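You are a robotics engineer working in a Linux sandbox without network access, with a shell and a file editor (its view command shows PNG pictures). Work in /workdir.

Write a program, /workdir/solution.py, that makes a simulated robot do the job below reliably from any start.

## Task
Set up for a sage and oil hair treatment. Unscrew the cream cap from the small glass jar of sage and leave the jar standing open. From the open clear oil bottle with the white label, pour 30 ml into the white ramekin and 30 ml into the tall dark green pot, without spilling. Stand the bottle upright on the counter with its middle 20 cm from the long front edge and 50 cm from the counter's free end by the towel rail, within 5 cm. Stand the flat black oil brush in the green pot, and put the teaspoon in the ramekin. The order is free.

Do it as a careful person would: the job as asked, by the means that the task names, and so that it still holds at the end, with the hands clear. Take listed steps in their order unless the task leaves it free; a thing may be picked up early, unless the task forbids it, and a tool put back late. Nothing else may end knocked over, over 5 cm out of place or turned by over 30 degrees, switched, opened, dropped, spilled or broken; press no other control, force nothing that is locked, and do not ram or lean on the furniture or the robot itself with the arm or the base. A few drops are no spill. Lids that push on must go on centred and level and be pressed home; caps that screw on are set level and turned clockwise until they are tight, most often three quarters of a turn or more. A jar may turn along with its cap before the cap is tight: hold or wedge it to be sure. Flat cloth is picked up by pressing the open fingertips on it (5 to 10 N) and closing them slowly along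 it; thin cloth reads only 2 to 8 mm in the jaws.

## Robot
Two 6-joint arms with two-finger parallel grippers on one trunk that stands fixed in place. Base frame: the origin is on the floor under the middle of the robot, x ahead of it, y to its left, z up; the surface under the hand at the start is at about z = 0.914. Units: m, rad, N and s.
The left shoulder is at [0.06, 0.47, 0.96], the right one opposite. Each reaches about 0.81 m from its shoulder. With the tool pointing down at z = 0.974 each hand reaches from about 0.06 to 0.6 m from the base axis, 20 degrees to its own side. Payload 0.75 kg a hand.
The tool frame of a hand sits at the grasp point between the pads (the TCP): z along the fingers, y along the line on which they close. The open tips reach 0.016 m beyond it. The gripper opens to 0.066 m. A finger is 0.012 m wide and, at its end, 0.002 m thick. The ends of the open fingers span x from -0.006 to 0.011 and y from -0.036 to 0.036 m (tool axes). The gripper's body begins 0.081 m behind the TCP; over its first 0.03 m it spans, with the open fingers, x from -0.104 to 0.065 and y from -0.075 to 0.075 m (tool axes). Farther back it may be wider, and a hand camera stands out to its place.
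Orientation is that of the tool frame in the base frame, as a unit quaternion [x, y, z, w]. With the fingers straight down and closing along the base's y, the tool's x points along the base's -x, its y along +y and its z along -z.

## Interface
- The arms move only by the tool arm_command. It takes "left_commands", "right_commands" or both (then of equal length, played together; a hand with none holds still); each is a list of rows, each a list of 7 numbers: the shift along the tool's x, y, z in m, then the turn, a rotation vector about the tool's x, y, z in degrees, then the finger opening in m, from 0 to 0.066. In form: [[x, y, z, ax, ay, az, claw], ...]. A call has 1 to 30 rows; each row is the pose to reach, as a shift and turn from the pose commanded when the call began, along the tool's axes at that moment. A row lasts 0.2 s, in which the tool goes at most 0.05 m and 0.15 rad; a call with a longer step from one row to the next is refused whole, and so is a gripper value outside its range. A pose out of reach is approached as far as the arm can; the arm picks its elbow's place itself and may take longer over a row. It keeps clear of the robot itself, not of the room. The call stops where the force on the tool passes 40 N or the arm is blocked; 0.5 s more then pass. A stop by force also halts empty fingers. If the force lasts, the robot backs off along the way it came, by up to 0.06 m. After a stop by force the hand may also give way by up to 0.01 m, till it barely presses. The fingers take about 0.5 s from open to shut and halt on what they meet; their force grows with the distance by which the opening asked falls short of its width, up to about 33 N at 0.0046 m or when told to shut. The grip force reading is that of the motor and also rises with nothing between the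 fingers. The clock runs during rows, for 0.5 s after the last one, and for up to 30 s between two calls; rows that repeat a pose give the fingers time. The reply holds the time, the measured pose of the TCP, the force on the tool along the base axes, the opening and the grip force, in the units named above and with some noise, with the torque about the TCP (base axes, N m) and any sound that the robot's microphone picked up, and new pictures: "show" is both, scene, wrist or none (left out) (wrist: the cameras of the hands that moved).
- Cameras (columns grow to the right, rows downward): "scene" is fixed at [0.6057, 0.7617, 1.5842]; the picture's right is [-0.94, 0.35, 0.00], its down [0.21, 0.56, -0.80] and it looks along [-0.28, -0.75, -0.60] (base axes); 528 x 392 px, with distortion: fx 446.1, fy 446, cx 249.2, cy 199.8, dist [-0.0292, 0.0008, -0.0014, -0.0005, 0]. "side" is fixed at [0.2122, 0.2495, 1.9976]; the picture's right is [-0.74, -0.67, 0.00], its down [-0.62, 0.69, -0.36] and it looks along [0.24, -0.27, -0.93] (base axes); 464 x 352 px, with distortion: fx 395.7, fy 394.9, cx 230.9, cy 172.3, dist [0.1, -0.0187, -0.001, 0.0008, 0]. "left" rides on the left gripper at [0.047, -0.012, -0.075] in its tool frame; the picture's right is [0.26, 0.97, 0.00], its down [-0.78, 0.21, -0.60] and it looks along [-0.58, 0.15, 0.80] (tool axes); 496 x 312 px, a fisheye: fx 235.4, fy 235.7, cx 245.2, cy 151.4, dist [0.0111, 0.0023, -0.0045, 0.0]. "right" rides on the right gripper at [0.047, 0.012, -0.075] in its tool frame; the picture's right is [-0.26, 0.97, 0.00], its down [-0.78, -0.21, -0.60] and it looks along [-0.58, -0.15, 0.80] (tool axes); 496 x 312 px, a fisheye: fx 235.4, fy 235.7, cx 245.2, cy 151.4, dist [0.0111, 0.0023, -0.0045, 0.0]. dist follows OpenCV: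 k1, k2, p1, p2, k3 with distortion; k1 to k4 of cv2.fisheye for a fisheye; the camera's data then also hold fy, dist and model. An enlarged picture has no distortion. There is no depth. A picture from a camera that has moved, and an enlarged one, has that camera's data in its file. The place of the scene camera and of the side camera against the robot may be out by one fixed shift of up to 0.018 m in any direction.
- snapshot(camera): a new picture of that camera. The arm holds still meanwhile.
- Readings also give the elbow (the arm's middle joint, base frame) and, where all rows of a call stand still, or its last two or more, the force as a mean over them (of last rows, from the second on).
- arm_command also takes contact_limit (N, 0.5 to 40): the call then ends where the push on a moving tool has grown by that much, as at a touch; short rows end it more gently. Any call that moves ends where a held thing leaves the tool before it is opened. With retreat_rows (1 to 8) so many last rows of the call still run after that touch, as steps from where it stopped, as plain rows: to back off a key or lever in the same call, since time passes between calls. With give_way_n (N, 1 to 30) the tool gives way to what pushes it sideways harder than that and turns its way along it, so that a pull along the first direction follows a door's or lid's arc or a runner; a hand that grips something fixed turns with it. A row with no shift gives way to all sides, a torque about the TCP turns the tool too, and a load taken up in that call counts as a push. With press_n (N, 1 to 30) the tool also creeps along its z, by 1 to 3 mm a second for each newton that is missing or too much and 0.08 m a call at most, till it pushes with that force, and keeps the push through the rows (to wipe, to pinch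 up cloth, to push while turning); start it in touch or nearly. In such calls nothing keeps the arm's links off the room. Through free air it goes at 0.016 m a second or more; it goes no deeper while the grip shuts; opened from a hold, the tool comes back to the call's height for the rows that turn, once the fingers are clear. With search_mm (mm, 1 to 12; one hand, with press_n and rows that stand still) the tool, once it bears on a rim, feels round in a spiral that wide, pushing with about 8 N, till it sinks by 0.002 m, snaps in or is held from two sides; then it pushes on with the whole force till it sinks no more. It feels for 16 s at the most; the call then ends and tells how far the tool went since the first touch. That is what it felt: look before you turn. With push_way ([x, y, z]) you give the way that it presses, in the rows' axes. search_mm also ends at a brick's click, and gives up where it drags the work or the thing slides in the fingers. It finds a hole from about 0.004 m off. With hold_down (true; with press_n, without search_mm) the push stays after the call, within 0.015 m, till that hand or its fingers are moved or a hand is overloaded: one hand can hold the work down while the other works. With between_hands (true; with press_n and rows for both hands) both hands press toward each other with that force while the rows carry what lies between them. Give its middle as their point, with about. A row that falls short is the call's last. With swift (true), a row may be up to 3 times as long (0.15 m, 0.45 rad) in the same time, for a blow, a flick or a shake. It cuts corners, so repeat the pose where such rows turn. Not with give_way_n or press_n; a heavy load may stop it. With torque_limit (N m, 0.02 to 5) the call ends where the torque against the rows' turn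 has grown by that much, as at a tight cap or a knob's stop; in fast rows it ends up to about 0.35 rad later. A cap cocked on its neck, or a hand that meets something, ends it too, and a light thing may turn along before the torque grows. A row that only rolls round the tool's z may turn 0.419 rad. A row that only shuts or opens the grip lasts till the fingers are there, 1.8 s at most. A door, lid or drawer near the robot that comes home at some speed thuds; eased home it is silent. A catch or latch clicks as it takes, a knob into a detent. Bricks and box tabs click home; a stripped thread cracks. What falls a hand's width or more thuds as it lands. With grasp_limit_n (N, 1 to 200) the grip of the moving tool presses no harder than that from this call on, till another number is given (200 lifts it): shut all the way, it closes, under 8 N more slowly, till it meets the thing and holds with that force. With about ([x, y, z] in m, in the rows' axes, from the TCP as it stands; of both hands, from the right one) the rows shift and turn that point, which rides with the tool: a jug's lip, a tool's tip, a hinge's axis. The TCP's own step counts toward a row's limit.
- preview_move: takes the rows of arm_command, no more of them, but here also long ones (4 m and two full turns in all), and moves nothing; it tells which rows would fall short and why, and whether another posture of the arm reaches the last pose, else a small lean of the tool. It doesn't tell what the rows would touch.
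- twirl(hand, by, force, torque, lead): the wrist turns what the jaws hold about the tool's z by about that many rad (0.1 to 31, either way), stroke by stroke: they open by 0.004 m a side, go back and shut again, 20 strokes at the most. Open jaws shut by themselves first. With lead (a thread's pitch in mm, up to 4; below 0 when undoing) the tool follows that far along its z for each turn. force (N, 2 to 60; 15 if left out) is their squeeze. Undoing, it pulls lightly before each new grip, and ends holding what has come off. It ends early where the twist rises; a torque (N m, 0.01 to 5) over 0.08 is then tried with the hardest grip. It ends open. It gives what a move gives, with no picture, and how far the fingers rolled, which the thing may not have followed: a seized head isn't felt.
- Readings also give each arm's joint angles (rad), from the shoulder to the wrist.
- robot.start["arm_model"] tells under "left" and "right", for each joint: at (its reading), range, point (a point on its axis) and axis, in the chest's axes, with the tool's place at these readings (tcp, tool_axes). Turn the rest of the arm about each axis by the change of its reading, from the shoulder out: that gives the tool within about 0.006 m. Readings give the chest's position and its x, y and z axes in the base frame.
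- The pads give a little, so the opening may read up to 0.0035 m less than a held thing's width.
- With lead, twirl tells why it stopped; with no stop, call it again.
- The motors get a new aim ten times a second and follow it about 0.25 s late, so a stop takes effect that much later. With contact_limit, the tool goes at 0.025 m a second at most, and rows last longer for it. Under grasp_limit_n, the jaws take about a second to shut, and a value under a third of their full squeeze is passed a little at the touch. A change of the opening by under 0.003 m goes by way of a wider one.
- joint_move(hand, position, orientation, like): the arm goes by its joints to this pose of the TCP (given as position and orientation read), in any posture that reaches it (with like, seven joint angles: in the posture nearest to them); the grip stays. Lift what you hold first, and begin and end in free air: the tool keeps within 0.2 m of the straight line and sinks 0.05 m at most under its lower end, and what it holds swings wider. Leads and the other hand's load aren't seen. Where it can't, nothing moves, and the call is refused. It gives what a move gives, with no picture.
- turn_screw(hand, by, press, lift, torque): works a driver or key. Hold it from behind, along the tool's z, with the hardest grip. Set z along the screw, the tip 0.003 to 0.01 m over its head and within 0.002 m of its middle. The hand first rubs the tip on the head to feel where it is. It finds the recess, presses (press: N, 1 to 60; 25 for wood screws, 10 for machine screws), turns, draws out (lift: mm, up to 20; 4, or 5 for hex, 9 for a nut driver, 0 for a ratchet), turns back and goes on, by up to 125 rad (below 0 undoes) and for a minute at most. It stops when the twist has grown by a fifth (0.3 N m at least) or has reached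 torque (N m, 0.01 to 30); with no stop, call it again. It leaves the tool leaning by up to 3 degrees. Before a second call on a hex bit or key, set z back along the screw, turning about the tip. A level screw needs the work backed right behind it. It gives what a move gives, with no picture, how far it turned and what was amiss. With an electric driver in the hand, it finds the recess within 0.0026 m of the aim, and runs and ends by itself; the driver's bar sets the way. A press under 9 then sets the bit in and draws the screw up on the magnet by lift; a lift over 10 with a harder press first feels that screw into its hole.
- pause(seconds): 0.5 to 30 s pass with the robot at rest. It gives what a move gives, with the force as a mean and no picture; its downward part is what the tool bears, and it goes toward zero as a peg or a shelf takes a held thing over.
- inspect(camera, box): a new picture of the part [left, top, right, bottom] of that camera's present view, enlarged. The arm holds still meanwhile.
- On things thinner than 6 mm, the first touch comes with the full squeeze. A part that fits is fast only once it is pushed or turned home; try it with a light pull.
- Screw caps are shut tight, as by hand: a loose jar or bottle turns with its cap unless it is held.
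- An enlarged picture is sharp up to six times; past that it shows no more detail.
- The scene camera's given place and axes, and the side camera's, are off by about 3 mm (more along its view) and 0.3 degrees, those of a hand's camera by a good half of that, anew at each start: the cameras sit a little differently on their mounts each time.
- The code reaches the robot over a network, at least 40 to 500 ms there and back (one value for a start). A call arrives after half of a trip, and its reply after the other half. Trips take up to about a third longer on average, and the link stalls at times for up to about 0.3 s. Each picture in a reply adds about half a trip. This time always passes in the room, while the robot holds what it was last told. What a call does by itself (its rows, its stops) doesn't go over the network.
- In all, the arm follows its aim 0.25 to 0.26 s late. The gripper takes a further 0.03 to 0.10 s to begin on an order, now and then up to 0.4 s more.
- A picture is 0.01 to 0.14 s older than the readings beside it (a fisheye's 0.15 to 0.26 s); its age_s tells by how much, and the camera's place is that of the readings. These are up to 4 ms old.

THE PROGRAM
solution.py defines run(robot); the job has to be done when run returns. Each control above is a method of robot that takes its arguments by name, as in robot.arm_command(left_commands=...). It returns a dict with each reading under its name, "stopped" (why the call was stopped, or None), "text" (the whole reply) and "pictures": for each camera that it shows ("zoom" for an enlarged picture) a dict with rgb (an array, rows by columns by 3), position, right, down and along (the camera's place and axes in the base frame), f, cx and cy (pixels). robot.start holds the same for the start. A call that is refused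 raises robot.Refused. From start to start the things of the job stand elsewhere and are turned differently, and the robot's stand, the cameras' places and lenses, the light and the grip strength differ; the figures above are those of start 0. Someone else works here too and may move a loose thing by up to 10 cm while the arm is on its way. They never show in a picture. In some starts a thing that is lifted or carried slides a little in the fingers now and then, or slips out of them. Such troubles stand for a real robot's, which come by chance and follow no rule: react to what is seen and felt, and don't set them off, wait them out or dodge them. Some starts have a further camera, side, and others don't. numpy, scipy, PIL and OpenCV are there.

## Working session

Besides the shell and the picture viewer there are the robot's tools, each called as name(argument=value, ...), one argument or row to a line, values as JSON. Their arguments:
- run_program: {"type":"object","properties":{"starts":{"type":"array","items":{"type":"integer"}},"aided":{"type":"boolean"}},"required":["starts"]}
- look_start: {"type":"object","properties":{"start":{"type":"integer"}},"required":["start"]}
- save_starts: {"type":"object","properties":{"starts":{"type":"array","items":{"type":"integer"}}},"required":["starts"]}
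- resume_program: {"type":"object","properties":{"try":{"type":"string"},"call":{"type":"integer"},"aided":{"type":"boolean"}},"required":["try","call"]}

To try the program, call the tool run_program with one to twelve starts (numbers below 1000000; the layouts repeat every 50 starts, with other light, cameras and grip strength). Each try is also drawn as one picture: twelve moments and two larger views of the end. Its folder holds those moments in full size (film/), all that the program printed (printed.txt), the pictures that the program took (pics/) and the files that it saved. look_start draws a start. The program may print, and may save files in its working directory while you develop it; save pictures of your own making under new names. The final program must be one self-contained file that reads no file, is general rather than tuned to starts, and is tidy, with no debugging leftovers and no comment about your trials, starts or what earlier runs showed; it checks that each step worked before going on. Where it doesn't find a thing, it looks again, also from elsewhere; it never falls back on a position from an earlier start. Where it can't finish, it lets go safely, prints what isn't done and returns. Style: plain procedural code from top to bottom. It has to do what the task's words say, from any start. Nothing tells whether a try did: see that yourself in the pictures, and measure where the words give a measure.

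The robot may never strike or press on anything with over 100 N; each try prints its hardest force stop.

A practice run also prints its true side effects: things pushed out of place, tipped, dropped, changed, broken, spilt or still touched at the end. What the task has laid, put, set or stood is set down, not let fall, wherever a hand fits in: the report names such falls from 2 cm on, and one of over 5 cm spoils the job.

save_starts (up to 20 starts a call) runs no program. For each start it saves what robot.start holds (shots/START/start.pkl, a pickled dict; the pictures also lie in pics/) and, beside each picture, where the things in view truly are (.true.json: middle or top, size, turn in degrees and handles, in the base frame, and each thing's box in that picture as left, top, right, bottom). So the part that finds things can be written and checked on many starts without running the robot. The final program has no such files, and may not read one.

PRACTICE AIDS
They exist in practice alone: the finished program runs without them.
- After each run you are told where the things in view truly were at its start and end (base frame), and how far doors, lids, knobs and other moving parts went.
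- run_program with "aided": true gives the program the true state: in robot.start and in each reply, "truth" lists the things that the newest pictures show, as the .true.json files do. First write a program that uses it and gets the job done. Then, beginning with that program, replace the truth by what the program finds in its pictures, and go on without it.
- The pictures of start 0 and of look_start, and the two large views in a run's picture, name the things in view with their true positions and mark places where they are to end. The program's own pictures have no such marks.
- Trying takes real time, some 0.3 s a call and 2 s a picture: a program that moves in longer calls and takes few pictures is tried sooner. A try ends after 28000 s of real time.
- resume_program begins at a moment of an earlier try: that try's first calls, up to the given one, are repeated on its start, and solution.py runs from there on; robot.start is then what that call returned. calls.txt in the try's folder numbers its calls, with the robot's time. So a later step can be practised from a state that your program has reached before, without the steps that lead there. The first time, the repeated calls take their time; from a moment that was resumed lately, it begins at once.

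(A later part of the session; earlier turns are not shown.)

```bash
cd /workdir; cat src/e_oil.py src/f_look.py
```

```text
# ---------------------------------------------------------------- the bottle seen from close by

WINDOW_MIDDLE, WINDOW_HALF = rad(90), rad(65)
BOTTLE_RADIUS, OIL_RADIUS = 0.0242, 0.0228
LOGO_HEIGHT, LOGO_INSIDE, LOGO_OUTSIDE = 0.0679, 0.0068, 0.0093
BOTTLE_FLOOR, LIP_RADIUS = 0.005, 0.009
BOTTLE_INSIDE = np.array([(0.098, OIL_RADIUS), (0.106, 0.0213), (0.114, 0.0173), (0.122, 0.0093), (BOTTLE_TOP, LIP_RADIUS)])
ML_PER_METRE = 1e6 * np.pi * OIL_RADIUS ** 2


def on_wall(angles, heights, radius=BOTTLE_RADIUS):
    return np.stack(np.broadcast_arrays(radius * np.cos(angles), radius * np.sin(angles), heights), -1)


def label_edges(name, eye):
    """The edges of the label, its brown band and its ring (SOLID) and the bottle's fainter sides (PALE), from the eye."""
    def covered(angle):
        return abs(wrap(angle - WINDOW_MIDDLE)) > WINDOW_HALF + 0.05

    facing, half = np.arctan2(eye[1], eye[0]), np.arccos(BOTTLE_RADIUS / norm(eye[:2]))
    heights = np.linspace(LABEL_FOOT, LABEL_TOP, 31)
    lines = [(on_wall(angle, heights), spin(2, angle)[:3, 1], SOLID)
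             for angle in WINDOW_MIDDLE + np.array([-1, 1]) * WINDOW_HALF if abs(wrap(angle - facing)) < half - 0.1]
    for angle in (facing - half, facing + half):
        lines += [(on_wall(angle, part), spin(2, angle)[:3, 0], SOLID if clear and covered(angle) else PALE)
                  for part, clear in ((heights[:5], True), (heights[4:-7], False), (heights[-8:], True))]
    for angle in facing + np.arange(0.1 - half, half - 0.15, 0.05):
        if covered(angle + 0.025):
            lines += [(on_wall(angle + np.array([0, 0.05]), z), UP, SOLID) for z in (LABEL_FOOT, BAND_FOOT, LABEL_TOP)]
    around = np.arange(16)[:, None] * np.pi / 8 + [-0.1, 0.1]
    for radius in (LOGO_INSIDE, LOGO_OUTSIDE):
        angles = WINDOW_MIDDLE + np.pi + radius * np.cos(around) / BOTTLE_RADIUS
        arcs = on_wall(angles, LOGO_HEIGHT + radius * np.sin(around))
        lines += [(arc, np.ones(3), SOLID) for arc in arcs[np.abs(wrap(angles[:, 0] - facing)) < half - 0.3]]
    return edge_points(lines, eye)


def toward_camera(picture, pose):
    """The eye in the bottle's frame, and a frame in the bottle's middle whose x points to it."""
    eye = apply(inv(pose), [picture["pose"][:3, 3]])[0]
    return eye, shift(0, 0, 0.05) @ spin(2, np.arctan2(eye[1], eye[0]))


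def find_shoulder(picture, pose):
    """The pose near this one at which the bottle's shoulder and neck show, darker than what is behind, and how clearly."""
    eye, frame = toward_camera(picture, pose)
    z = np.arange(0.087, BOTTLE_TOP, 0.002)
    radius = np.interp(z, *BOTTLE_INSIDE.T) + 0.001
    slope = np.gradient(radius, z)
    half = np.arccos(np.clip((radius - slope * (z - eye[2])) / norm(eye[:2]), -1, 1))
    sides = [on_wall(np.arctan2(eye[1], eye[0]) + side * half, z, radius) for side in (-1, 1)]
    points, normals, _ = edge_points([(side, side[1:] * [1, 1, 0], PALE) for side in sides], eye)
    moves = np.stack(combos(np.arange(-6, 7) * 0.004, np.arange(-24, 25) * 0.0015, np.arange(-2, 3) * 0.002), -1)
    poses = pose @ frame @ shift(moves) @ inv(frame)
    blue = np.log(picture["even"][..., 2] + 0.05)
    inner, outer = [sample(picture, blue, apply(poses, points + way * 0.0018 * normals))[0] for way in (-1, 1)]
    score = np.clip((outer - inner) / 0.12, -0.2, 1).mean(1) - 2 * np.abs(moves) @ [1, 0.3, 5]
    return poses[score.argmax()], score.max()


def fit_bottle(picture, pose, spread):
    """The bottle's pose in a picture from its side, and how well its edges fit.

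    The spread is for shifts toward the camera, across and up, then for turns about these three ways.
    """
    bare = dict(picture, plain=2 * picture["even"], colours=np.ones_like(picture["colours"]),
                free=np.ones_like(picture["free"]))
    for scale in (1, 0.4):
        frame = toward_camera(picture, pose)[1]
        change, quality, _ = fit("bottle", [(bare, pose)], scale * np.array(spread), frame, label_edges)
        pose = pose @ change
    return pose, quality


def fit_label(picture, pose, expected):
    """Sets the label's edges exactly on the picture's. Gives the pose, the share that fits and how far they were off."""
    spread = np.array([0.003, 0.001, 0.006, rad(0.3), rad(1.5), rad(4)])
    frame, image, first_miss = toward_camera(picture, pose)[1], np.log(picture["even"] + 0.05), None
    for reach in (0.002, 0.0014, 0.001, 0.0008, 0.0008):
        points, normals, kinds = label_edges("bottle", toward_camera(picture, pose)[0])
        points, normals = points[kinds == SOLID], normals[kinds == SOLID]
        offsets = np.linspace(-1, 1, 33) * (reach + 0.0003)
        across, seen = sample(picture, image, apply(pose, points[:, None] + offsets[:, None] * normals[:, None]))
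        slope = norm(np.gradient(across, offsets, axis=1), axis=-1) * np.exp(-(offsets / reach) ** 2) + 1e-3
        found, trust = slope ** 4 @ offsets / (slope ** 4).sum(1), np.tanh(slope.max(1) / 200) * seen.all(1)
        normals = normals @ frame[:3, :3]
        jacobian = np.c_[normals, np.cross(apply(inv(frame), points), normals)]
        drift, step = untwist(inv(expected @ frame) @ pose @ frame), np.zeros(6)
        for _ in range(4):
            weighted = jacobian.T * trust / (1 + (5 * (found - jacobian @ step) / reach) ** 2) / 0.0005 ** 2
            step = np.linalg.solve(weighted @ jacobian + np.diag(spread ** -2), weighted @ found - drift / spread ** 2)
        pose = pose @ frame @ twist(step) @ inv(frame)
        first_miss = first_miss or np.percentile(np.abs(jacobian @ step), 80)
    return pose, (trust * (np.abs(found - jacobian @ step) < 0.0003)).mean(), first_miss


def label_ink(angles, heights):
    """What ink on the label (1) and its absence (-0.3) speak for; 0 where the label leaves a gap."""
    across = np.abs(wrap(angles - WINDOW_MIDDLE - np.pi))
    ring = np.hypot(across * BOTTLE_RADIUS, heights - LOGO_HEIGHT)
    ink = ((heights > BAND_FOOT) & (heights < LABEL_TOP)) | ((ring > LOGO_INSIDE) & (ring < LOGO_OUTSIDE))
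    text = sum((across < rad(half)) & (np.abs(heights - z) < 0.0037) for half, z in ((24, 0.0523), (47, 0.04)))
    return np.where(ink, 1.0, np.where(text, 0.5, -0.3)) * (across < np.pi - WINDOW_HALF) * (heights < LABEL_TOP)


def turn_to_label(picture, pose):
    """The bottle's pose, turned about its axis so that the label's print lies where the picture shows it."""
    eye = toward_camera(picture, pose)[0]
    angles = np.arctan2(eye[1], eye[0]) + rad(np.arange(-64, 65, 2.0))
    heights = np.arange(0.028, 0.0975, 0.001)[:, None]
    green = sample(picture, np.log(picture["even"][..., 1] + 0.03), apply(pose, on_wall(angles, heights)))[0]
    dark = ramp(cv2.dilate(green, np.ones((9, 1)), anchor=(0, 8)) - green, 0.15, 0.65)
    turns = rad(np.arange(0, 360, 2.0))
    ink = label_ink(angles - turns[:, None, None], heights[5:-5])
    score = np.max([(ink * (dark[k:k + ink.shape[1]] - 0.45 * (ink > 0))).sum((1, 2)) for k in range(11)], 0)
    return pose @ spin(2, np.angle(np.exp(1j * turns[score > score.max() - 1]).mean()))


def window_angle(grip):
    """How far the gap in the label is from facing the hand's camera, for poses of the bottle in the tool frame."""
    return np.abs(wrap(np.arctan2(-grip[..., 2, 1], -grip[..., 2, 0]) - WINDOW_MIDDLE))


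def oil_level(picture, pose, low, high):
    """How high, from low to high, the oil stands in the nearly upright bottle. None if it does not show."""
    eye = toward_camera(picture, pose)[0]
    angles = np.arctan2(eye[1], eye[0]) + rad(np.arange(-55, 56, 1.0))
    angles = angles[np.abs(wrap(angles - WINDOW_MIDDLE)) < WINDOW_HALF - rad(5)]
    if len(angles) < 8:
        return None
    levels = np.arange(low - 0.002, high + 0.002, 0.0002)
    points = apply(pose, on_wall(angles, 0.0, OIL_RADIUS))
    rise = (pose[2, 3] + levels[:, None] * pose[2, 2] - points[:, 2]) / pose[2, 2]
    wall = sample(picture, np.log(picture["even"] + 0.05), points + rise[..., None] * pose[:3, 2])[0]
    # The oil is more amber than what shows above it; where something brown lies behind, any straight edge will do.
    amber = cv2.blur(wall[..., 0] - wall[..., 1], (3, 7))
    step = np.median(amber[:-10] - amber[10:], axis=1)
    if step.max() > 0.03:
        return levels[5 + step.argmax()]
    colour = cv2.blur(np.dstack([3 * (wall[..., 0] - wall[..., 1]), wall[..., 1]]), (3, 3))
    step = np.tanh(norm(colour[:-6] - colour[6:], axis=-1) / 0.12).mean(1)
    return levels[3 + step.argmax()] if step.max() > 0.65 else None


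def read_oil(hand, picture, least, most):
    """Reads how many millilitres are left in the held bottle. What is gone counts for the vessel being filled."""
    pose = tool_pose(hand) @ S.held[hand][1]
    level = oil_level(picture, pose, *(BOTTLE_FLOOR + np.array([least, most]) / ML_PER_METRE))
    turned = not S.filling and (inv(pose) @ turn_to_label(picture, pose))[0, 0] < 0.7
    if level is None or turned or fit_label(picture, pose, pose)[1] < 0.65:
        raise GiveUp("the oil's level does not show")
    left = (level - BOTTLE_FLOOR) * ML_PER_METRE
    if S.filling:
        S.poured[S.filling] += S.oil - left
    S.oil, S.filling = left, None


def outflow(tilt, seconds):
    """The millilitres that run out in this time. The flow goes with the square of what stands above the lip."""
    z = np.arange(BOTTLE_FLOOR, BOTTLE_TOP, 0.0005)
    radius, tilt = np.interp(z, *BOTTLE_INSIDE.T), np.asarray(tilt)[..., None]
    fill = np.clip((((BOTTLE_TOP - z) * np.cos(tilt) + 0.0017) / np.sin(tilt) - LIP_RADIUS) / radius, -1, 1)
    kept = 1e6 * 0.0005 * (radius ** 2 * (np.arcsin(fill) + fill * np.sqrt(1 - fill ** 2) + np.pi / 2)).sum(-1)
    excess = np.maximum(S.oil - kept, 0)
    return excess - excess / (1 + 0.0174 * (seconds + 1.25) * excess)


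def tilt_for(amount):
    """The tilt, as the arm reads it, at which this many millilitres run out in the usual time."""
    tilts = rad(np.arange(60, 115, 0.1))
    return np.interp(amount, outflow(tilts, 2.0), tilts) - S.tilt_error


# ---------------------------------------------------------------- keeping track of the things

THINGS = ("pot", "ramekin", "jar", "bottle", "brush", "spoon")
OUTWARD = {"left": 1, "right": -1}
PADS, HAND_CAMERA = shift(0, 0, 0.012), np.array([0.047, 0, -0.075])
BRISTLES_START, BRUSH_END = 0.075, 0.1

# Where a hand's camera overlooks the counter: x, y (outward), z, heading from straight out of the shoulder, pitch, roll.
LOOKOUTS = ((0.33, 0.22, 1.12, 0, 90, 0), (0.43, 0.22, 1.12, 0, 78, 90), (0.42, 0.12, 1.12, 0, 65, 0),
            (0.48, 0.08, 1.16, -30, 30, -90), (0.45, 0.16, 1.16, 30, 30, 90), (0.4, 0.16, 1.16, 0, 45, 150))


def heading(hand, point):
    return np.arctan2(point[..., 1] - SHOULDER[hand][1], point[..., 0] - SHOULDER[hand][0])


def overlook(hand):
    """Pictures of the counter from the hand's camera."""
    pictures, side = [], OUTWARD[hand]
    for x, y, z, yaw, pitch, roll in LOOKOUTS:
        point = np.array([x, side * y, z])
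        options = postures(hand, shift(point) @ aim(heading(hand, point) + side * rad(yaw), rad(pitch), -side * rad(roll)))
        if np.isfinite(strain(options).min()):
            travel(hand, options[strain(options).argmin()], tolerance=0.05)
            pictures.append(hand_picture(hand))
    park(hand)
    return pictures


def park(hand):
    if np.abs(joints(hand) - READY).max() > rad(8):
        travel(hand, READY, OPEN, tolerance=0.05)


def survey():
    """Maps the counter, calibrates both arms on the map and finds the things."""
    S.fixed = {camera: prepare(dict(picture, camera=camera, pose=camera_pose(picture)))
               for camera, picture in S.robot.start["pictures"].items() if camera not in HANDS}
    main = "side" if "side" in S.fixed else "scene"
    find_counter(list(S.fixed.values()))
    tiles = [fixed_picture(main, [(x + dx, y + dy, COUNTER) for dx in (-0.13, 0.13) for dy in (-0.17, 0.17)])
             for x in (0.37, 0.62) for y in (-0.42, -0.1, 0.22)]
    tiles = [tile for tile in tiles if tile] + [S.fixed[main]]
    build_map(tiles)
    for camera, picture in S.fixed.items():
        pose = picture["pose"]
        if camera != main and register(picture)[0] < 0.6:
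            picture["pose"] = pose
    views = [picture for hand in HANDS for picture in overlook(hand)]
    if min(len(S.sightings[hand]) for hand in HANDS) < 3:
        raise GiveUp("the hand cameras cannot find their place on the counter")
    place_map(tiles[:-1] + list(S.fixed.values()) + views)
    find_counter(list(S.fixed.values()) + views)
    sharpen_counter(list(S.fixed.values()) + views)
    pictures = [fixed_picture(camera) for camera in S.fixed] + [view for view in views if view["pose"][2, 2] < -0.6]
    for name in THINGS:
        pose = find(name, pictures)
        if pose is not None:
            S.place[name] = pose
    build_map(tiles)


def track(name, pictures):
    """Finds the thing at or near its last place. Tells whether it is found or merely hidden."""
    known = S.place[name]
    pose, quality, share = refit(name, pictures, known)
    hidden = share < 0.15
    if hidden or quality < CLEAR[name] + 0.15:
        elsewhere = find(name, pictures, known, 0.1 + (CLEAR[name] if hidden else quality))
        if elsewhere is None and (hidden or quality < CLEAR[name]):
            return hidden or quality > CLEAR[name] - 0.1
        pose = pose if elsewhere is None else elsewhere
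    if name in ROUND:
        pose[:3, :3] = known[:3, :3]
    S.label_known &= name != "bottle" or norm(pose[:3, 3] - known[:3, 3]) < 0.015
    S.place[name] = pose
    return True


def lose(name):
    S.lost[name] = S.place.pop(name)
    raise GiveUp(f"the {name} is no longer where it was")


def check_place(name, pictures=()):
    """Measures the thing's place anew, in close-ups and in these pictures."""
    if not track(name, close_ups(S.place[name]) + list(pictures)):
        lose(name)


def look_over():
    """Checks with the fixed cameras that the things which they can see have not been moved."""
    pictures = [fixed_picture(camera) for camera in S.fixed]
    for name in sorted(set(S.place) - S.stowed):
        known = S.place[name]
        pose, quality, share = refit(name, pictures, known)
        if share > 0.5 and (quality < CLEAR[name] + 0.1 or norm(pose[:3, 3] - known[:3, 3]) > 0.01):
            track(name, close_ups(S.place[name]))
            if norm(S.place[name][:3, 3] - known[:3, 3]) < (0.03 if name == "bottle" else 0.012):
                S.place[name] = known


def close_ups(pose):
    """Enlarged pictures of the fixed cameras round this place."""
    corners = apply(shift(pose[:3, 3]), np.array(combos([-0.12, 0.12], [-0.12, 0.12], [0, 0.1])).T)
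    return [picture for picture in (fixed_picture(camera, corners) for camera in S.fixed) if picture]


def look_down_on(pose):
    """A picture of this place from a free hand, in a list that is empty if no hand gets there."""
    turn, pitch, height = combos(rad([0, -30, 30]), rad([90, 75, 60, 45]), [0.25, 0.29])
    options = []
    for hand in set(HANDS) - set(S.held):
        poses = shift(*pose[:2, 3], COUNTER) @ aim(heading(hand, pose[:3, 3]) + turn, pitch) @ shift(0, 0, -height / np.sin(pitch))
        cost, q = rate(hand, poses[:, None], OPEN)
        cost += height / np.sin(pitch) / 0.05
        options.append((cost.min(), hand, q[cost.argmin(), 0]))
    cost, hand, q = min(options, default=(np.inf, None, None))
    if np.isinf(cost):
        return []
    travel(hand, q, OPEN, tolerance=0.05)
    picture = hand_picture(hand)
    park(hand)
    return [picture]


def search(name):
    """Looks for a thing whose place is not known, spot by spot, from the fixed cameras and from the hands."""
    near = S.lost.get(name)
    spots = [shift(S.edge + 0.14, S.end - y, COUNTER) for y in (0.55, 0.35, 0.15, 0.75)]
    if near is not None:
        spots = [shift(*near[:2, 3], COUNTER)] + sorted(spots, key=lambda spot: norm(spot[:2, 3] - near[:2, 3]))
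    pictures = [fixed_picture(camera) for camera in S.fixed]
    for spot in spots:
        for look in (close_ups, look_down_on):
            pictures += look(spot)
            pose = find(name, pictures, near if spot is spots[0] else None)
            if pose is not None:
                S.place[name] = pose
                S.label_known &= name != "bottle"
                return
    raise GiveUp(f"the {name} cannot be found")


def look_at(name, hand):
    """Measures the place of the thing in front of the hand anew."""
    picture = hand_picture(hand)
    if name == "bottle":
        if not see_bottle(picture):
            check_place(name)
            if not see_bottle(picture):
                lose(name)
        return
    pose, quality, share = refit(name, [picture], S.place[name])
    if quality > CLEAR[name] + 0.15 and share > 0.3:
        S.place[name] = pose
    else:
        check_place(name, [picture])


def see_bottle(picture):
    """Measures the standing bottle and its label in a picture from its side. Tells whether it is there."""
    spread = [0.004, 0.001, 0.002, 0, 0, rad(5)]
    rough, outline_shows = find_shoulder(picture, S.place["bottle"])
    pose = turn_to_label(picture, fit_bottle(picture, turn_to_label(picture, rough), spread)[0])
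    starts = [pose] + [shift(rough[:3, 3] - pose[:3, 3] + z * UP) @ pose for z in (-0.003, 0.003)]
    pose, quality = max((fit_bottle(picture, start, spread) for start in starts), key=lambda pair: pair[1])
    if quality < max(0.83, 1.55 - outline_shows):
        return False
    pose[2, 3] = COUNTER
    S.place["bottle"], S.label_known = pose, True
    return True


def sight_cost(grips):
    """How badly the hand's camera sees the bristles, for poses of the brush in the tool frame."""
    ray = apply(grips, [(BRUSH_END, 0, 0.005)])[..., 0, :] - HAND_CAMERA
    return np.interp(np.degrees(np.arctan2(-ray[..., 0], ray[..., 2])), [0, 52, 56, 62, 72, 75, 80], [30, 12, 2, 0, 0, 12, 30])


def see_bristles(hand, picture):
    """Finds how the held brush has swung and slid, by the step from its dark head to its pale bristles.

    Tells whether they show.
    """
    def at(image, x, y):
        return sample(picture, image, apply(tool_pose(hand) @ grips, np.c_[x, open_side * y, np.full(len(x), 0.005)]))[0]

    grip, light = S.held[hand][1], np.log(picture["even"][..., 1] + 0.03)
    open_side = -np.sign((inv(grip) @ picture["mount"])[1, 3])
    swing, skew, slide = combos(rad(np.arange(-30, 60, 0.5)), rad(np.arange(-2, 2.1, 0.5)), np.arange(-4, 5) * 0.003)
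    grips = PADS @ spin(1, swing) @ spin(2, skew) @ inv(PADS) @ grip @ shift(slide, 0, 0)
    x, y = combos([0.003, 0.01, 0.018], np.linspace(0, 0.014, 5))
    colour = at(picture["colours"], BRISTLES_START + x, y)
    step = np.clip((at(light, BRISTLES_START + x, y) - at(light, BRISTLES_START - x, y)) / 0.7, -1, 1)
    clearness = (step * colour[..., SOLID] * (1 - colour[..., GREEN])).mean(1)
    x, y = np.array([(0.01, 0.0055), (0.03, 0.0055), (0.05, 0.018), (0.06, 0.018), (0.07, 0.018), (0.09, 0.018)]).T
    side = np.tanh(np.abs(at(light, x, y + 0.0015) - at(light, x, y - 0.0015)) / 0.5).mean(1)
    best = (clearness + 0.3 * side - 0.02 * ((slide / 0.005) ** 2 + (skew / rad(1.5)) ** 2) - 0.15 * np.abs(swing)).argmax()
    if clearness[best] > 0.6:
        S.held[hand] = ("brush", grips[best])
    return clearness[best] > 0.6


def look_in_hand(hand):
    """Measures how the held thing sits in the fingers."""
    check_grip(hand)
    picture = hand_picture(hand)
    name, grip = S.held[hand]
    tool = tool_pose(hand)
    expected = tool @ grip
    if name == "bottle":
        pose, quality, miss = fit_label(picture, expected, expected)
        if quality > 0.8 and miss < 0.0003:
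            return picture
        rough = fit_bottle(picture, expected, [0.003, 0.001, 0.007, rad(0.3), rad(2.5), rad(4)])[0]
        pose, quality = max((pose, quality + 0.02), fit_label(picture, rough, expected)[:2], key=lambda pair: pair[1])
    elif name == "spoon":
        spread = np.array([0.004, 0.0015, 0.001, 0, rad(4), rad(0.7)])
        change, quality, _ = fit(name, [(picture, expected)], spread, inv(grip) @ PADS, stay=0.1)
        pose = expected @ change
    else:
        if name == "brush" and sight_cost(grip) < 20:
            see_bristles(hand, picture)
        return picture
    if quality > 0.65:
        S.held[hand] = (name, inv(tool) @ pose)
    return picture
```

```bash
cd /workdir; cat src/g_task.py
```

```text
# ---------------------------------------------------------------- picking up and putting down

OPENING = {"bottle": OPEN, "jar": OPEN, "open jar": OPEN, "cap": OPEN, "brush": 0.034, "spoon": 0.03}
BACK_OFF = shift(0, 0, np.array([-0.07, -0.035, 0.0]))
CIRCLE = np.arange(24) * np.pi / 12


def handle_grasps(places):
    """Tool poses, in a flat thing's frame, with the fingertips on the counter at these places along its handle."""
    x, yaw, lean = combos(places, [0, np.pi], rad(np.arange(-48, 49, 12)))
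    poses = shift(x, 0, 0.006 * np.abs(np.sin(lean)) - 0.001) @ aim(yaw, np.pi / 2 + lean) @ shift(0, 0, -0.016)
    return poses, 40 * np.abs(x - places[0]) + 0.3 * yaw + 2.5 * lean ** 2


# For each thing: tool poses in its frame, and their costs.
GRASPS = {
    "bottle": (np.r_[shift(0, 0, 0.05) @ aim(np.arange(36) * np.pi / 18, rad(22)) @ shift(0, 0, 0.006),
                     shift(0, 0, 0.078) @ aim(CIRCLE, rad(45)) @ shift(0, 0, 0.003)], np.repeat([0, 4], [36, 24])),
    "jar": (shift(0, 0, 0.093) @ aim(*combos(CIRCLE, rad([80, 65, 50]))), 0),
    "open jar": (shift(0, 0, 0.078) @ aim(*combos(CIRCLE, rad([80, 65, 50]))), 0),
    "spoon": handle_grasps((-0.04, -0.054, -0.02, 0.005)),
    "brush": handle_grasps((-0.04, -0.06, -0.085, -0.005, 0.03)),
}


def reach(hand, plan, look, claw=None):
    """Goes to the start of the plan's cheapest option and looks, until what it sees leaves that option the best."""
    look_over()
    for looks in range(6):
        cost, q = plan()
        miss = np.nan_to_num(inv(tool_pose(hand)) @ tool_pose(hand, q[:, 0]) - np.eye(4), nan=1)
        here = (norm(miss[:, :3, 3], axis=1) < 0.018) & (norm(miss[:, :3, :3], axis=(1, 2)) < 0.2) & (looks > 0)
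        best = (cost - 1.5 * here).argmin()
        if np.isinf(cost[best]):
            raise GiveUp(f"the {hand} hand has no room or reach")
        if here[best]:
            return best, q[best]
        travel(hand, q[best, 0], claw)
        look()
    raise GiveUp("the things keep moving")


def rate_grasps(hand, name, poses, grasps, way_in=BACK_OFF):
    """The cost of each grasp (last axis) of the thing at each of the poses, and the postures."""
    tools = poses[..., None, :, :] @ grasps
    runs = np.concatenate([tools.reshape(-1, 1, 4, 4) @ way_in, shift(0, 0, 0.03) @ tools.reshape(-1, 1, 4, 4)], 1)
    cost, q = rate(hand, runs, OPENING[name], None, (name, "counter"))
    return cost.reshape(tools.shape[:-2]), q


def grasp(hand, name, grasps, extra=lambda: 0, way_in=BACK_OFF):
    """Shuts the fingers on the thing with the best of the grasps. Gives the thing's pose in the tool frame."""
    def plan():
        cost, q = rate_grasps(hand, name, S.place[name], grasps, way_in)
        return cost + extra(), q

    best, _ = reach(hand, plan, lambda: look_at(name, hand), OPENING[name])
    target = S.place[name] @ grasps[best]
    glide(hand, target @ way_in[0], tolerance=0.005)
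    glide(hand, target @ shift(0, 0, -0.018 if name in FLAT else -0.04))
    look_at(name, hand)
    moved = (S.place[name] @ grasps[best] - target)[:3, 3]
    if norm(moved) > 0.012:
        raise GiveUp(f"the {name} has been moved")
    target = shift(moved) @ target
    if name in FLAT:
        touch_down(hand, target)
    else:
        glide(hand, target @ shift(0, 0, -0.03), rounds=2)
        glide(hand, target, step=0.004, tolerance=0.003, rounds=1)
    short = (inv(tool_pose(hand)) @ target)[:3, 3] * [1, 0, 1]
    if not 0.5 * WIDTH[name] < fingers(hand, 0) < WIDTH[name] + 0.006:
        raise GiveUp(f"the fingers missed the {name}")
    return shift(short) @ inv(target) @ S.place[name]


def pick(hand, name, suits=lambda grips: 0):
    """Picks the thing up and lifts it a little. suits gives the cost of going on with each pose in the tool frame."""
    grasps, awkward = GRASPS[name]
    S.held[hand] = (name, grasp(hand, name, grasps, lambda: awkward + suits(inv(grasps))))
    S.origin.setdefault(name, S.place.pop(name))
    glide(hand, shift(0, 0, 0.03) @ tool_pose(hand), step=0.005, tolerance=0.005)
    look_in_hand(hand)


def pick_cost(hand, name, poses, suits=lambda grips: 0):
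    grasps, awkward = GRASPS[name]
    extra = awkward + suits(inv(grasps)) + np.zeros(len(grasps))
    usable = extra < 20
    return (rate_grasps(hand, name, poses, grasps[usable])[0] + extra[usable]).min(-1, initial=np.inf)


def rate_put(hand, load, targets, rise=0.03, touch=("counter",)):
    """The cost of lowering the load to each target from above and of drawing the open hand back."""
    tools = (targets @ inv(load[1]))[:, None]
    cost, q = rate_postures(hand, shift(0, 0, np.array([rise, rise / 2, 0])) @ tools, WIDTH[load[0]], load, touch)
    usable = np.isfinite(cost).any(0)
    cost[:, usable] += rate_postures(hand, tools[usable] @ BACK_OFF[::-1], OPENING[load[0]], None, touch)[0]
    return cheaper(cost / 2, q)


def hover(hand, options, rise=0.03, into=None):
    """Brings the load over the best of the targets that options() gives with their costs. Gives the tool's pose for it."""
    def plan():
        targets, extra = options()
        cost, q = rate_put(hand, S.held[hand], targets, rise, ("counter", into))
        return cost + extra, q

    def look():
        picture = look_in_hand(hand)
        if into is None:
            look_over()
        else:
            check_place(into, [picture])

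    best, _ = reach(hand, plan, look)
    target = options()[0][best] @ inv(S.held[hand][1])
    glide(hand, shift(0, 0, rise) @ target)
    return target


def let_go(hand, claw):
    """Opens the fingers and draws them straight back, as far as the arm allows."""
    fingers(hand, claw)
    for distance in (0.07, 0.05, 0.03):
        pose = tool_pose(hand) @ shift(0, 0, -distance)
        if within_limits(nearest(postures(hand, pose), joints(hand)), rad(1)):
            glide(hand, pose, tolerance=0.01)
            return


def release(hand):
    name, grip = S.held.pop(hand)
    pose = tool_pose(hand) @ grip
    if name in ROUND:
        pose = shift(*pose[:2, 3], COUNTER) @ spin(2, np.arctan2(pose[1, 0], pose[0, 0]))
    S.place[name] = pose
    let_go(hand, OPENING[name])


def put_down(hand, options):
    touch_down(hand, hover(hand, options))
    release(hand)


def standing_on(spots):
    """Poses of a thing on each of the spots, turned every way."""
    return (shift(spots)[:, None] @ spin(2, CIRCLE)).reshape(-1, 4, 4)


def set_aside(hand, taker=None, suits=lambda grips: 0):
    """Sets the held thing down on a free spot close by; with a taker, so that this hand can pick it up well."""
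    name = S.held[hand][0]
    x, y = combos(S.edge + np.arange(0.06, 0.26, 0.03), S.end - np.arange(0.08, 0.9, 0.03))
    spots = np.stack([x, y, np.full(len(x), COUNTER)], -1)
    spots = spots[room_clearance(spots[:, None] + 0.005 * UP, np.zeros(1), {"counter": 1}) > 0.035]
    if "jar" in S.origin:
        spots = spots[norm(spots - S.origin["jar"][:3, 3], axis=1) > 0.08]
    far = norm(spots - tool_pose(hand)[:3, 3], axis=1)
    for user in {hand, taker or hand}:
        far += 10 * np.maximum(0, norm(spots - SHOULDER[user], axis=1) - (0.55 if name in FLAT else 0.66))
    found, costs = np.zeros((0, 4, 4)), np.zeros(0)
    for batch in np.array_split(np.argsort(far), 5):
        targets, cost = standing_on(spots[batch]), np.repeat(far[batch], len(CIRCLE))
        putting = rate_put(hand, S.held[hand], targets)[0]
        usable = (putting < 8) & (apply(targets, body_balls(name)[:, :3])[..., 0].min(1) > S.edge + 0.02)
        if taker and usable.any():
            cost[usable] += pick_cost(taker, name, targets[usable], suits)
        found, costs = np.r_[found, targets[usable]], np.r_[costs, cost[usable]]
        if (cost + putting)[usable].min(initial=np.inf) < 3:
            break
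    best = np.argsort(costs)[:150]
    if not np.isfinite(costs).any():
        raise GiveUp(f"there is no room to set the {name} down")
    put_down(hand, lambda: (found[best], costs[best]))


def fetch(hand, name, suits=lambda grips: 0):
    """Gets the thing into this hand in a way that suits, if need be by setting it down elsewhere first."""
    for _ in range(6):
        if S.held:
            holder = next(iter(S.held))
            if holder == hand and np.min(suits(S.held[hand][1][None])) < 9:
                return
            set_aside(holder, hand, suits)
            if holder != hand:
                park(holder)
            continue
        need(name)
        cost = {taker: pick_cost(taker, name, S.place[name]) for taker in HANDS}
        if pick_cost(hand, name, S.place[name], suits) < min(cost.values()) + np.min(suits(inv(GRASPS[name][0]))) + 4:
            pick(hand, name, suits)
        else:
            pick(min(HANDS, key=lambda taker: cost[taker] + (taker != hand)), name)
    raise GiveUp(f"the {name} cannot be taken as needed")


# ---------------------------------------------------------------- the oil

PORTION, SHORTFALL = 30.0, 1.5
SPOUT = np.array([(0, 0, BOTTLE_TOP + 0.008)])


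def pouring_cost(grips):
    """The fingers should be nearly level, and their camera see the label's marks and, through its gap, the oil."""
    angle, steep = np.degrees(window_angle(grips)), grips[..., 2, 2] < -0.55
    return 30 * steep + S.label_known * np.interp(angle, [12, 20, 32, 45, 55, 75, 85, 92, 96], [11, 6, 3, 0.6, 0, 0, 1.5, 6, 11])


def roll_for(tool, grip, tilt, side):
    """The roll of the wrist, to this side, that gives the bottle the tilt."""
    up, axis = tool[..., 2, :3], grip[:3, 2]
    along, across = up[..., :2] @ axis[:2], up[..., 1] * axis[0] - up[..., 0] * axis[1]
    swing = np.arccos(np.clip((np.cos(tilt) - up[..., 2] * axis[2]) / np.hypot(along, across), -1, 1))
    return np.arctan2(across, along) + side * swing


def pour_options(hand, name, grip, tilt):
    """Places beside the vessel from which a roll of the wrist alone brings the bottle's mouth over it."""
    turn, side, lift = combos(rad(np.arange(-70, 71, 10)), [-1, 1], [0.0, 0.015, 0.03])
    vessel = S.place[name][:3, 3]
    ahead = inv(grip)[:3, 2]
    tools = spin(2, heading(hand, vessel) + turn - np.arctan2(ahead[1], ahead[0])) @ inv(grip)
    roll = roll_for(tools, grip, tilt, side)
    tipped = tools @ spin(2, roll) @ grip
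    lip = apply(tipped, SPOUT)[:, 0]
    tools = shift(vessel + np.outer(HEIGHT[name] + 0.036 + lift, UP) - lip) @ tools
    runs = tools[:, None] @ shift(0, 0, -0.06 * np.eye(8)[0]) @ spin(2, np.outer(roll, np.r_[0, np.linspace(0, 1.03, 7)]))
    cost, q = rate(hand, runs, WIDTH["bottle"], ("bottle", grip))
    return cost + 100 * lift, q


def pouring_hand(name):
    grip = inv(GRASPS["bottle"][0][0])
    cost = {hand: pour_options(hand, name, grip, rad(90))[0].min() for hand in HANDS}
    return min(HANDS, key=lambda hand: cost[hand] + 3 * (hand != next(iter(S.held), "right")))


def mouth_miss(hand, name, side):
    """How far from the vessel's middle a roll of the wrist would bring the oil down."""
    tool, grip = tool_pose(hand), S.held[hand][1]
    tipped = tool @ spin(2, roll_for(tool, grip, tilt_for(10), side)) @ grip
    return norm((apply(tipped, SPOUT)[0] - S.place[name][:3, 3])[:2])


def tip(hand, amount, side):
    """Rolls the bottle over until about this amount has run out, and back. Gives its tilt and the time it had it."""
    upright = joints(hand)[5] + roll_for(tool_pose(hand), S.held[hand][1], 0.0, 0)
    for short, speed in ((rad(9), 35), (0, 9)):
        roll_to(hand, joints(hand)[5] + roll_for(tool_pose(hand), S.held[hand][1], tilt_for(amount) - short, side), speed)
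    tilt, times = np.arccos((tool_pose(hand) @ S.held[hand][1])[2, 2]), np.arange(0.5, 8, 0.1)
    seconds = times[np.abs(outflow(tilt + S.tilt_error, times) - amount).argmin()]
    call("pause", seconds=float(seconds))
    roll_to(hand, upright)
    call("pause", seconds=2.0)
    return tilt, seconds


def pour_some(hand, name, amount, side):
    """Pours about this amount, reads from the level how much it was and learns from that. Gives the hand's picture."""
    S.filling, before = name, S.oil
    tilt, seconds = tip(hand, amount, side)
    errors = S.tilt_error + rad(np.linspace(-2, 2, 201))
    amounts = outflow(tilt + errors, seconds)
    picture = look_in_hand(hand)
    read_oil(hand, picture, before - amounts[-1] - 2, before - amounts[0] + 2)
    gone = before - S.oil
    S.tilt_error = errors[np.argmin(((amounts - gone) / (0.8 + 0.08 * gone)) ** 2 + ((errors - errors[100]) / rad(0.3)) ** 2)]
    return picture


def pour(name):
    """Pours the portion in ever smaller goes."""
    def look():
        check_place(name, [look_in_hand(hand)])

    if S.poured[name] > PORTION - SHORTFALL:
        return
    need(name)
    hand = pouring_hand(name)
    fetch(hand, "bottle", pouring_cost)
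    side = None
    for _ in range(16):
        missing = PORTION - S.poured[name]
        if side is None or mouth_miss(hand, name, side) > 0.008:
            tilt = tilt_for(missing) if S.oil else rad(86)
            _, q = reach(hand, lambda: pour_options(hand, name, S.held[hand][1], tilt), look)
            glide(hand, tool_pose(hand, q[1]), tolerance=0.002)
            side, picture = np.sign(q[-1, 5] - q[1, 5]), look_in_hand(hand)
            read_oil(hand, picture, *((S.oil - (35 if S.filling else 6), S.oil + 6) if S.oil else (95, 145)))
        else:
            picture = pour_some(hand, name, missing if missing < 4.5 else 0.62 * missing, side)
        if S.poured[name] > PORTION - SHORTFALL:
            return
        check_place(name, [picture])
    raise GiveUp("the oil does not run as it should")


def bottle_goal():
    return np.array([S.edge + 0.2, S.end - 0.5, COUNTER])


def near_goal(goal, turns):
    """Poses of a thing at and round its goal, turned by these angles, and their costs."""
    x, y, turn = combos(np.arange(-2, 3) * 0.0125, np.arange(-2, 3) * 0.0125, turns)
    off = np.hypot(x, y)
    return (shift(x, y, 0) @ goal @ spin(2, turn))[off < 0.03], (off[off < 0.03] / 0.012) ** 2


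def stand_bottle():
    targets, cost = near_goal(shift(bottle_goal()), CIRCLE)
    for _ in range(3):
        if "bottle" in S.place:
            check_place("bottle")
            if norm(S.place["bottle"][:3, 3] - bottle_goal()) < 0.037:
                return
        hand = next(iter(S.held), "right")
        if hand == "left" and (rate_put(hand, S.held[hand], targets)[0] + cost).min() > 5:
            hand = "right"
        fetch(hand, "bottle")
        put_down(hand, lambda: (targets, cost))
        park(hand)
    raise GiveUp("the bottle does not stay at its place")


# ---------------------------------------------------------------- the spoon and the brush

def spoon_targets():
    """The bowl on the ramekin's floor near the far wall and the handle just over the rim, with each pose's cost."""
    yaw, roll = combos(np.arange(18) * np.pi / 9, rad([0, -20, 20, -38, 38, -55, 55]))
    bowl = shift(S.place["ramekin"][:3, 3]) @ spin(2, yaw) @ shift(0.008, 0, 0.024)
    return bowl @ spin(1, rad(30)) @ spin(0, roll) @ shift(-0.046, 0, -0.009), 2.5 * roll ** 2


def brush_targets():
    """The bristles on the pot's floor and the handle leaning toward the rim, with each pose's cost."""
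    yaw, lean = combos(np.arange(24) * np.pi / 12, [1, -1])
    foot = shift(S.place["pot"][:3, 3]) @ spin(2, yaw) @ shift(0.007 * lean, 0, 0.012)
    return foot @ spin(1, np.pi / 2 - lean * rad(11)) @ shift(-0.1, 0, -0.004), 0.3 * (lean < 0)


def put_costs(hand, name, targets, rise=0.03, into=None):
    """The function that gives, for poses of the thing in the tool frame, the cost of putting it on the best target."""
    poses, extra = targets
    touch = ("counter", into, name)
    return lambda grips: (np.array([(rate_put(hand, (name, grip), poses, rise, touch)[0] + extra).min() for grip in grips])
                          + (name == "brush") * sight_cost(grips))


def enters_pot(hand, pose):
    """Tells whether the brush's bristles are seen over the pot's opening, and again inside it after a first dip."""
    for dip in (0.0, 0.035):
        glide(hand, shift(0, 0, -dip) @ pose, step=0.006, tolerance=0.003)
        seen = see_bristles(hand, hand_picture(hand))
        end = apply(tool_pose(hand) @ S.held[hand][1], [(BRUSH_END, 0, 0.005)])[0]
        if not seen or norm((end - S.place["pot"][:3, 3])[:2]) > 0.016 + 0.2 * dip:
            glide(hand, pose, tolerance=0.005)
            return False
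    return True


def put_into(hand, vessel, targets, rise):
    for _ in range(3):
        target = hover(hand, targets, rise, vessel)
        if vessel != "pot" or enters_pot(hand, shift(0, 0, rise) @ target):
            break
    else:
        raise GiveUp("the brush does not find the pot's opening")
    glide(hand, shift(0, 0, 0.012) @ target, rounds=3)
    glide(hand, target, step=0.004, rounds=0)
    pressed = tool_pose(hand)[2, 3] - target[2, 3] - 0.003
    if pressed > 0.002:
        glide(hand, shift(0, 0, pressed) @ tool_pose(hand), rounds=0)
    release(hand)


def stow(name, vessel, targets, rise):
    """Puts the spoon in the ramekin or the brush in the pot."""
    if name not in S.stowed:
        need(name, vessel)
        suits = {hand: put_costs(hand, name, targets(), rise, vessel) for hand in HANDS}
        hand = min(HANDS, key=lambda hand: min(pick_cost(hand, name, S.place[name], suits[hand]),
                                               5 + suits[hand](inv(GRASPS[name][0])).min()))
        fetch(hand, name, suits[hand])
        put_into(hand, vessel, targets, rise)
        S.stowed.add(name)
        park(hand)
    pictures = close_ups(S.place[vessel])
    track(vessel, pictures)
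    pose, clearness = leaning_in(name, vessel, pictures)
    if clearness < LEANING_CLEAR[name] + 0.18:
        pictures += look_down_on(S.place[vessel])
        pose, clearness = leaning_in(name, vessel, pictures)
        fallen = find(name, pictures, S.place[vessel], CLEAR[name] + 0.15)
        if fallen is not None:
            S.place[name] = fallen
            S.stowed.remove(name)
        if fallen is not None or clearness < LEANING_CLEAR[name]:
            raise GiveUp(f"the {name} is not seen in the {vessel}")
    S.place[name] = pose


# ---------------------------------------------------------------- the jar

JAR_HOLDS = shift(0, 0, 0.04) @ aim(np.arange(72) * np.pi / 36, 0) @ shift(0, 0, 0.004)
CAP_GRASPS = shift(0, 0, 0.101) @ aim(CIRCLE, np.pi / 2)
CAP_WAY_IN = shift(0, 0, np.array([-0.04, 0.0]))


def rate_workplace(poses):
    """The cost of holding the jar level from beyond the counter's edge with the left hand, and of turning its cap."""
    return (rate_grasps("left", "jar", poses, JAR_HOLDS)[0].min(-1)
            + rate_grasps("right", "jar", poses, CAP_GRASPS, CAP_WAY_IN)[0].min(-1))


def unscrew():
    """The right hand turns the cap stroke by stroke and tries to lift it, until it comes and the jar stays."""
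    def lift():
        return tool_pose("right")[2, 3] - tool_pose("left")[2, 3]

    seat, hold = (S.place["jar"] @ CAP_GRASPS[0])[:3, 3], tool_pose("left")
    for _ in range(4):
        fingers("right", OPEN)
        roll_to("right", HIGHEST[5] - rad(7), 40)
        back = -tool_pose("right")[:2, 0]
        glide("right", shift(seat) @ aim(np.arctan2(back[1], back[0]), np.pi / 2), step=0.004, rounds=3)
        if fingers("right", 0) < WIDTH["cap"] - 0.008:
            raise GiveUp("the fingers missed the cap")
        roll_to("right", LOWEST[5] + rad(7), 30)
        before = lift()
        glide("right", shift(0, 0, 0.025) @ tool_pose("right"), step=0.002, rounds=0)
        if lift() - before > 0.016 and S.reply["right_finger_gap"] > WIDTH["cap"] - 0.008:
            glide("left", hold, step=0.003, tolerance=0.003, rounds=1)
            return
    raise GiveUp("the cap does not come off")


def take_cap_off():
    """The right hand stands the jar at the front edge, the left holds it there and the right unscrews the cap."""
    def options():
        x, y = combos(S.edge + np.array([0.036, 0.046]), np.arange(-0.26, 0.12, 0.02))
        spots = np.stack([x, y, np.full(len(x), COUNTER)], -1)
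        return standing_on(spots), np.repeat(rate_workplace(shift(spots)) - 60 * (x - x[0]), len(CIRCLE))

    need("jar")
    if not S.loosened and rate_workplace(S.place["jar"]) > 8:
        pick("right", "jar")
        put_down("right", options)
    grasp("left", "jar", JAR_HOLDS)
    grasp("right", "jar", CAP_GRASPS, way_in=CAP_WAY_IN)
    S.loosened = True
    unscrew()
    S.opened = True
    S.held["right"] = ("cap", inv(CAP_GRASPS[0]) @ shift(0, 0, JAR_TOP - CAP_HEIGHT))
    S.place["open jar"] = S.place.pop("jar")
    glide("right", shift(0, 0, 0.015) @ tool_pose("right"), step=0.004, rounds=0)
    let_go("left", OPEN)
    park("left")
    set_aside("right")
    park("right")


def open_jar():
    """Takes the cap off, unless it lies on the counter or the jar is seen without it."""
    if S.opened and "cap" not in S.place:
        need("open jar")
        if refit("jar", close_ups(S.place["open jar"]), S.place["open jar"])[1] > CLEAR["jar"] + 0.2:
            S.opened, S.place["jar"] = False, S.place.pop("open jar")
    if not S.opened:
        take_cap_off()
    if "cap" in S.place:
        check_place("cap")


def return_jar():
    """Stands the open jar where it stood, turned as it was."""
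    if not S.opened:
        raise GiveUp("its cap is still on")
    for _ in range(3):
        need("open jar")
        check_place("open jar")
        if "jar" not in S.origin or norm(S.place["open jar"][:3, 3] - S.origin["jar"][:3, 3]) < 0.035:
            return
        targets = near_goal(S.origin["jar"], rad([0, -10, 10]))
        pick("right", "open jar", put_costs("right", "open jar", targets))
        put_down("right", lambda: targets)
        park("right")
    raise GiveUp("the jar does not stay at its place")


# ---------------------------------------------------------------- the job

def need(*names):
    for name in names:
        if name not in S.place:
            search(name)


def recover():
    """Sets down what the hands hold and draws them back."""
    for hand in HANDS[::-1]:
        for _ in range(2):
            try:
                if hand in S.held:
                    set_aside(hand)
                elif tool_pose(hand)[2, 3] < COUNTER + 0.12:
                    let_go(hand, min(OPEN, S.reply[hand + "_finger_gap"] + 0.025))
                park(hand)
                break
            except S.troubles as reason:
                print(f"The {hand} hand cannot be drawn back: {reason}.")


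def attempt(text, step, *arguments, tries=4):
    """Tries a step a few times. Tells whether it worked."""
    for _ in range(tries):
        try:
            step(*arguments)
            return True
        except S.troubles as reason:
            print(f"While trying to {text}: {reason}.")
            recover()
    return False


def run(robot):
    vars(S).update(robot=robot, reply=robot.start, troubles=(GiveUp, robot.Refused, ValueError, LookupError),
                   command={}, pull={}, claw={hand: OPEN for hand in HANDS}, map_placed=False,
                   error={hand: np.zeros(9) for hand in HANDS}, sightings={hand: [] for hand in HANDS},
                   place={}, held={}, lost={}, origin={}, stowed=set(), loosened=False, opened=False,
                   label_known=False, oil=None, filling=None, tilt_error=0.0, poured=dict.fromkeys(VESSELS, 0.0))
    for hand in HANDS:
        restart_command(hand)
        S.pull[hand] *= 0
    if not attempt("survey the counter", survey):
        print("Not done: the whole job.")
        return
    for name in THINGS:
        attempt(f"find the {name}", need, name, tries=1)
    vessels = sorted(VESSELS, key=lambda name: S.place[name][1, 3] if name in S.place else 1)
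    steps = [(f"pour 30 ml into the {name}", pour, name) for name in vessels] + [
        ("stand the bottle at its place", stand_bottle),
        ("put the teaspoon in the ramekin", stow, "spoon", "ramekin", spoon_targets, 0.05),
        ("unscrew the jar's cap", open_jar),
        ("put the jar back", return_jar),
        ("stand the brush in the pot", stow, "brush", "pot", brush_targets, 0.105)]
    for step in steps:
        attempt(*step)
    # A step that is done only checks its result, so this round is the final look.
    undone = [step[0] for step in steps if not attempt(*step, tries=2)]
    recover()
    print("Not done: " + "; ".join(undone) + "." if undone else "All done.")
```

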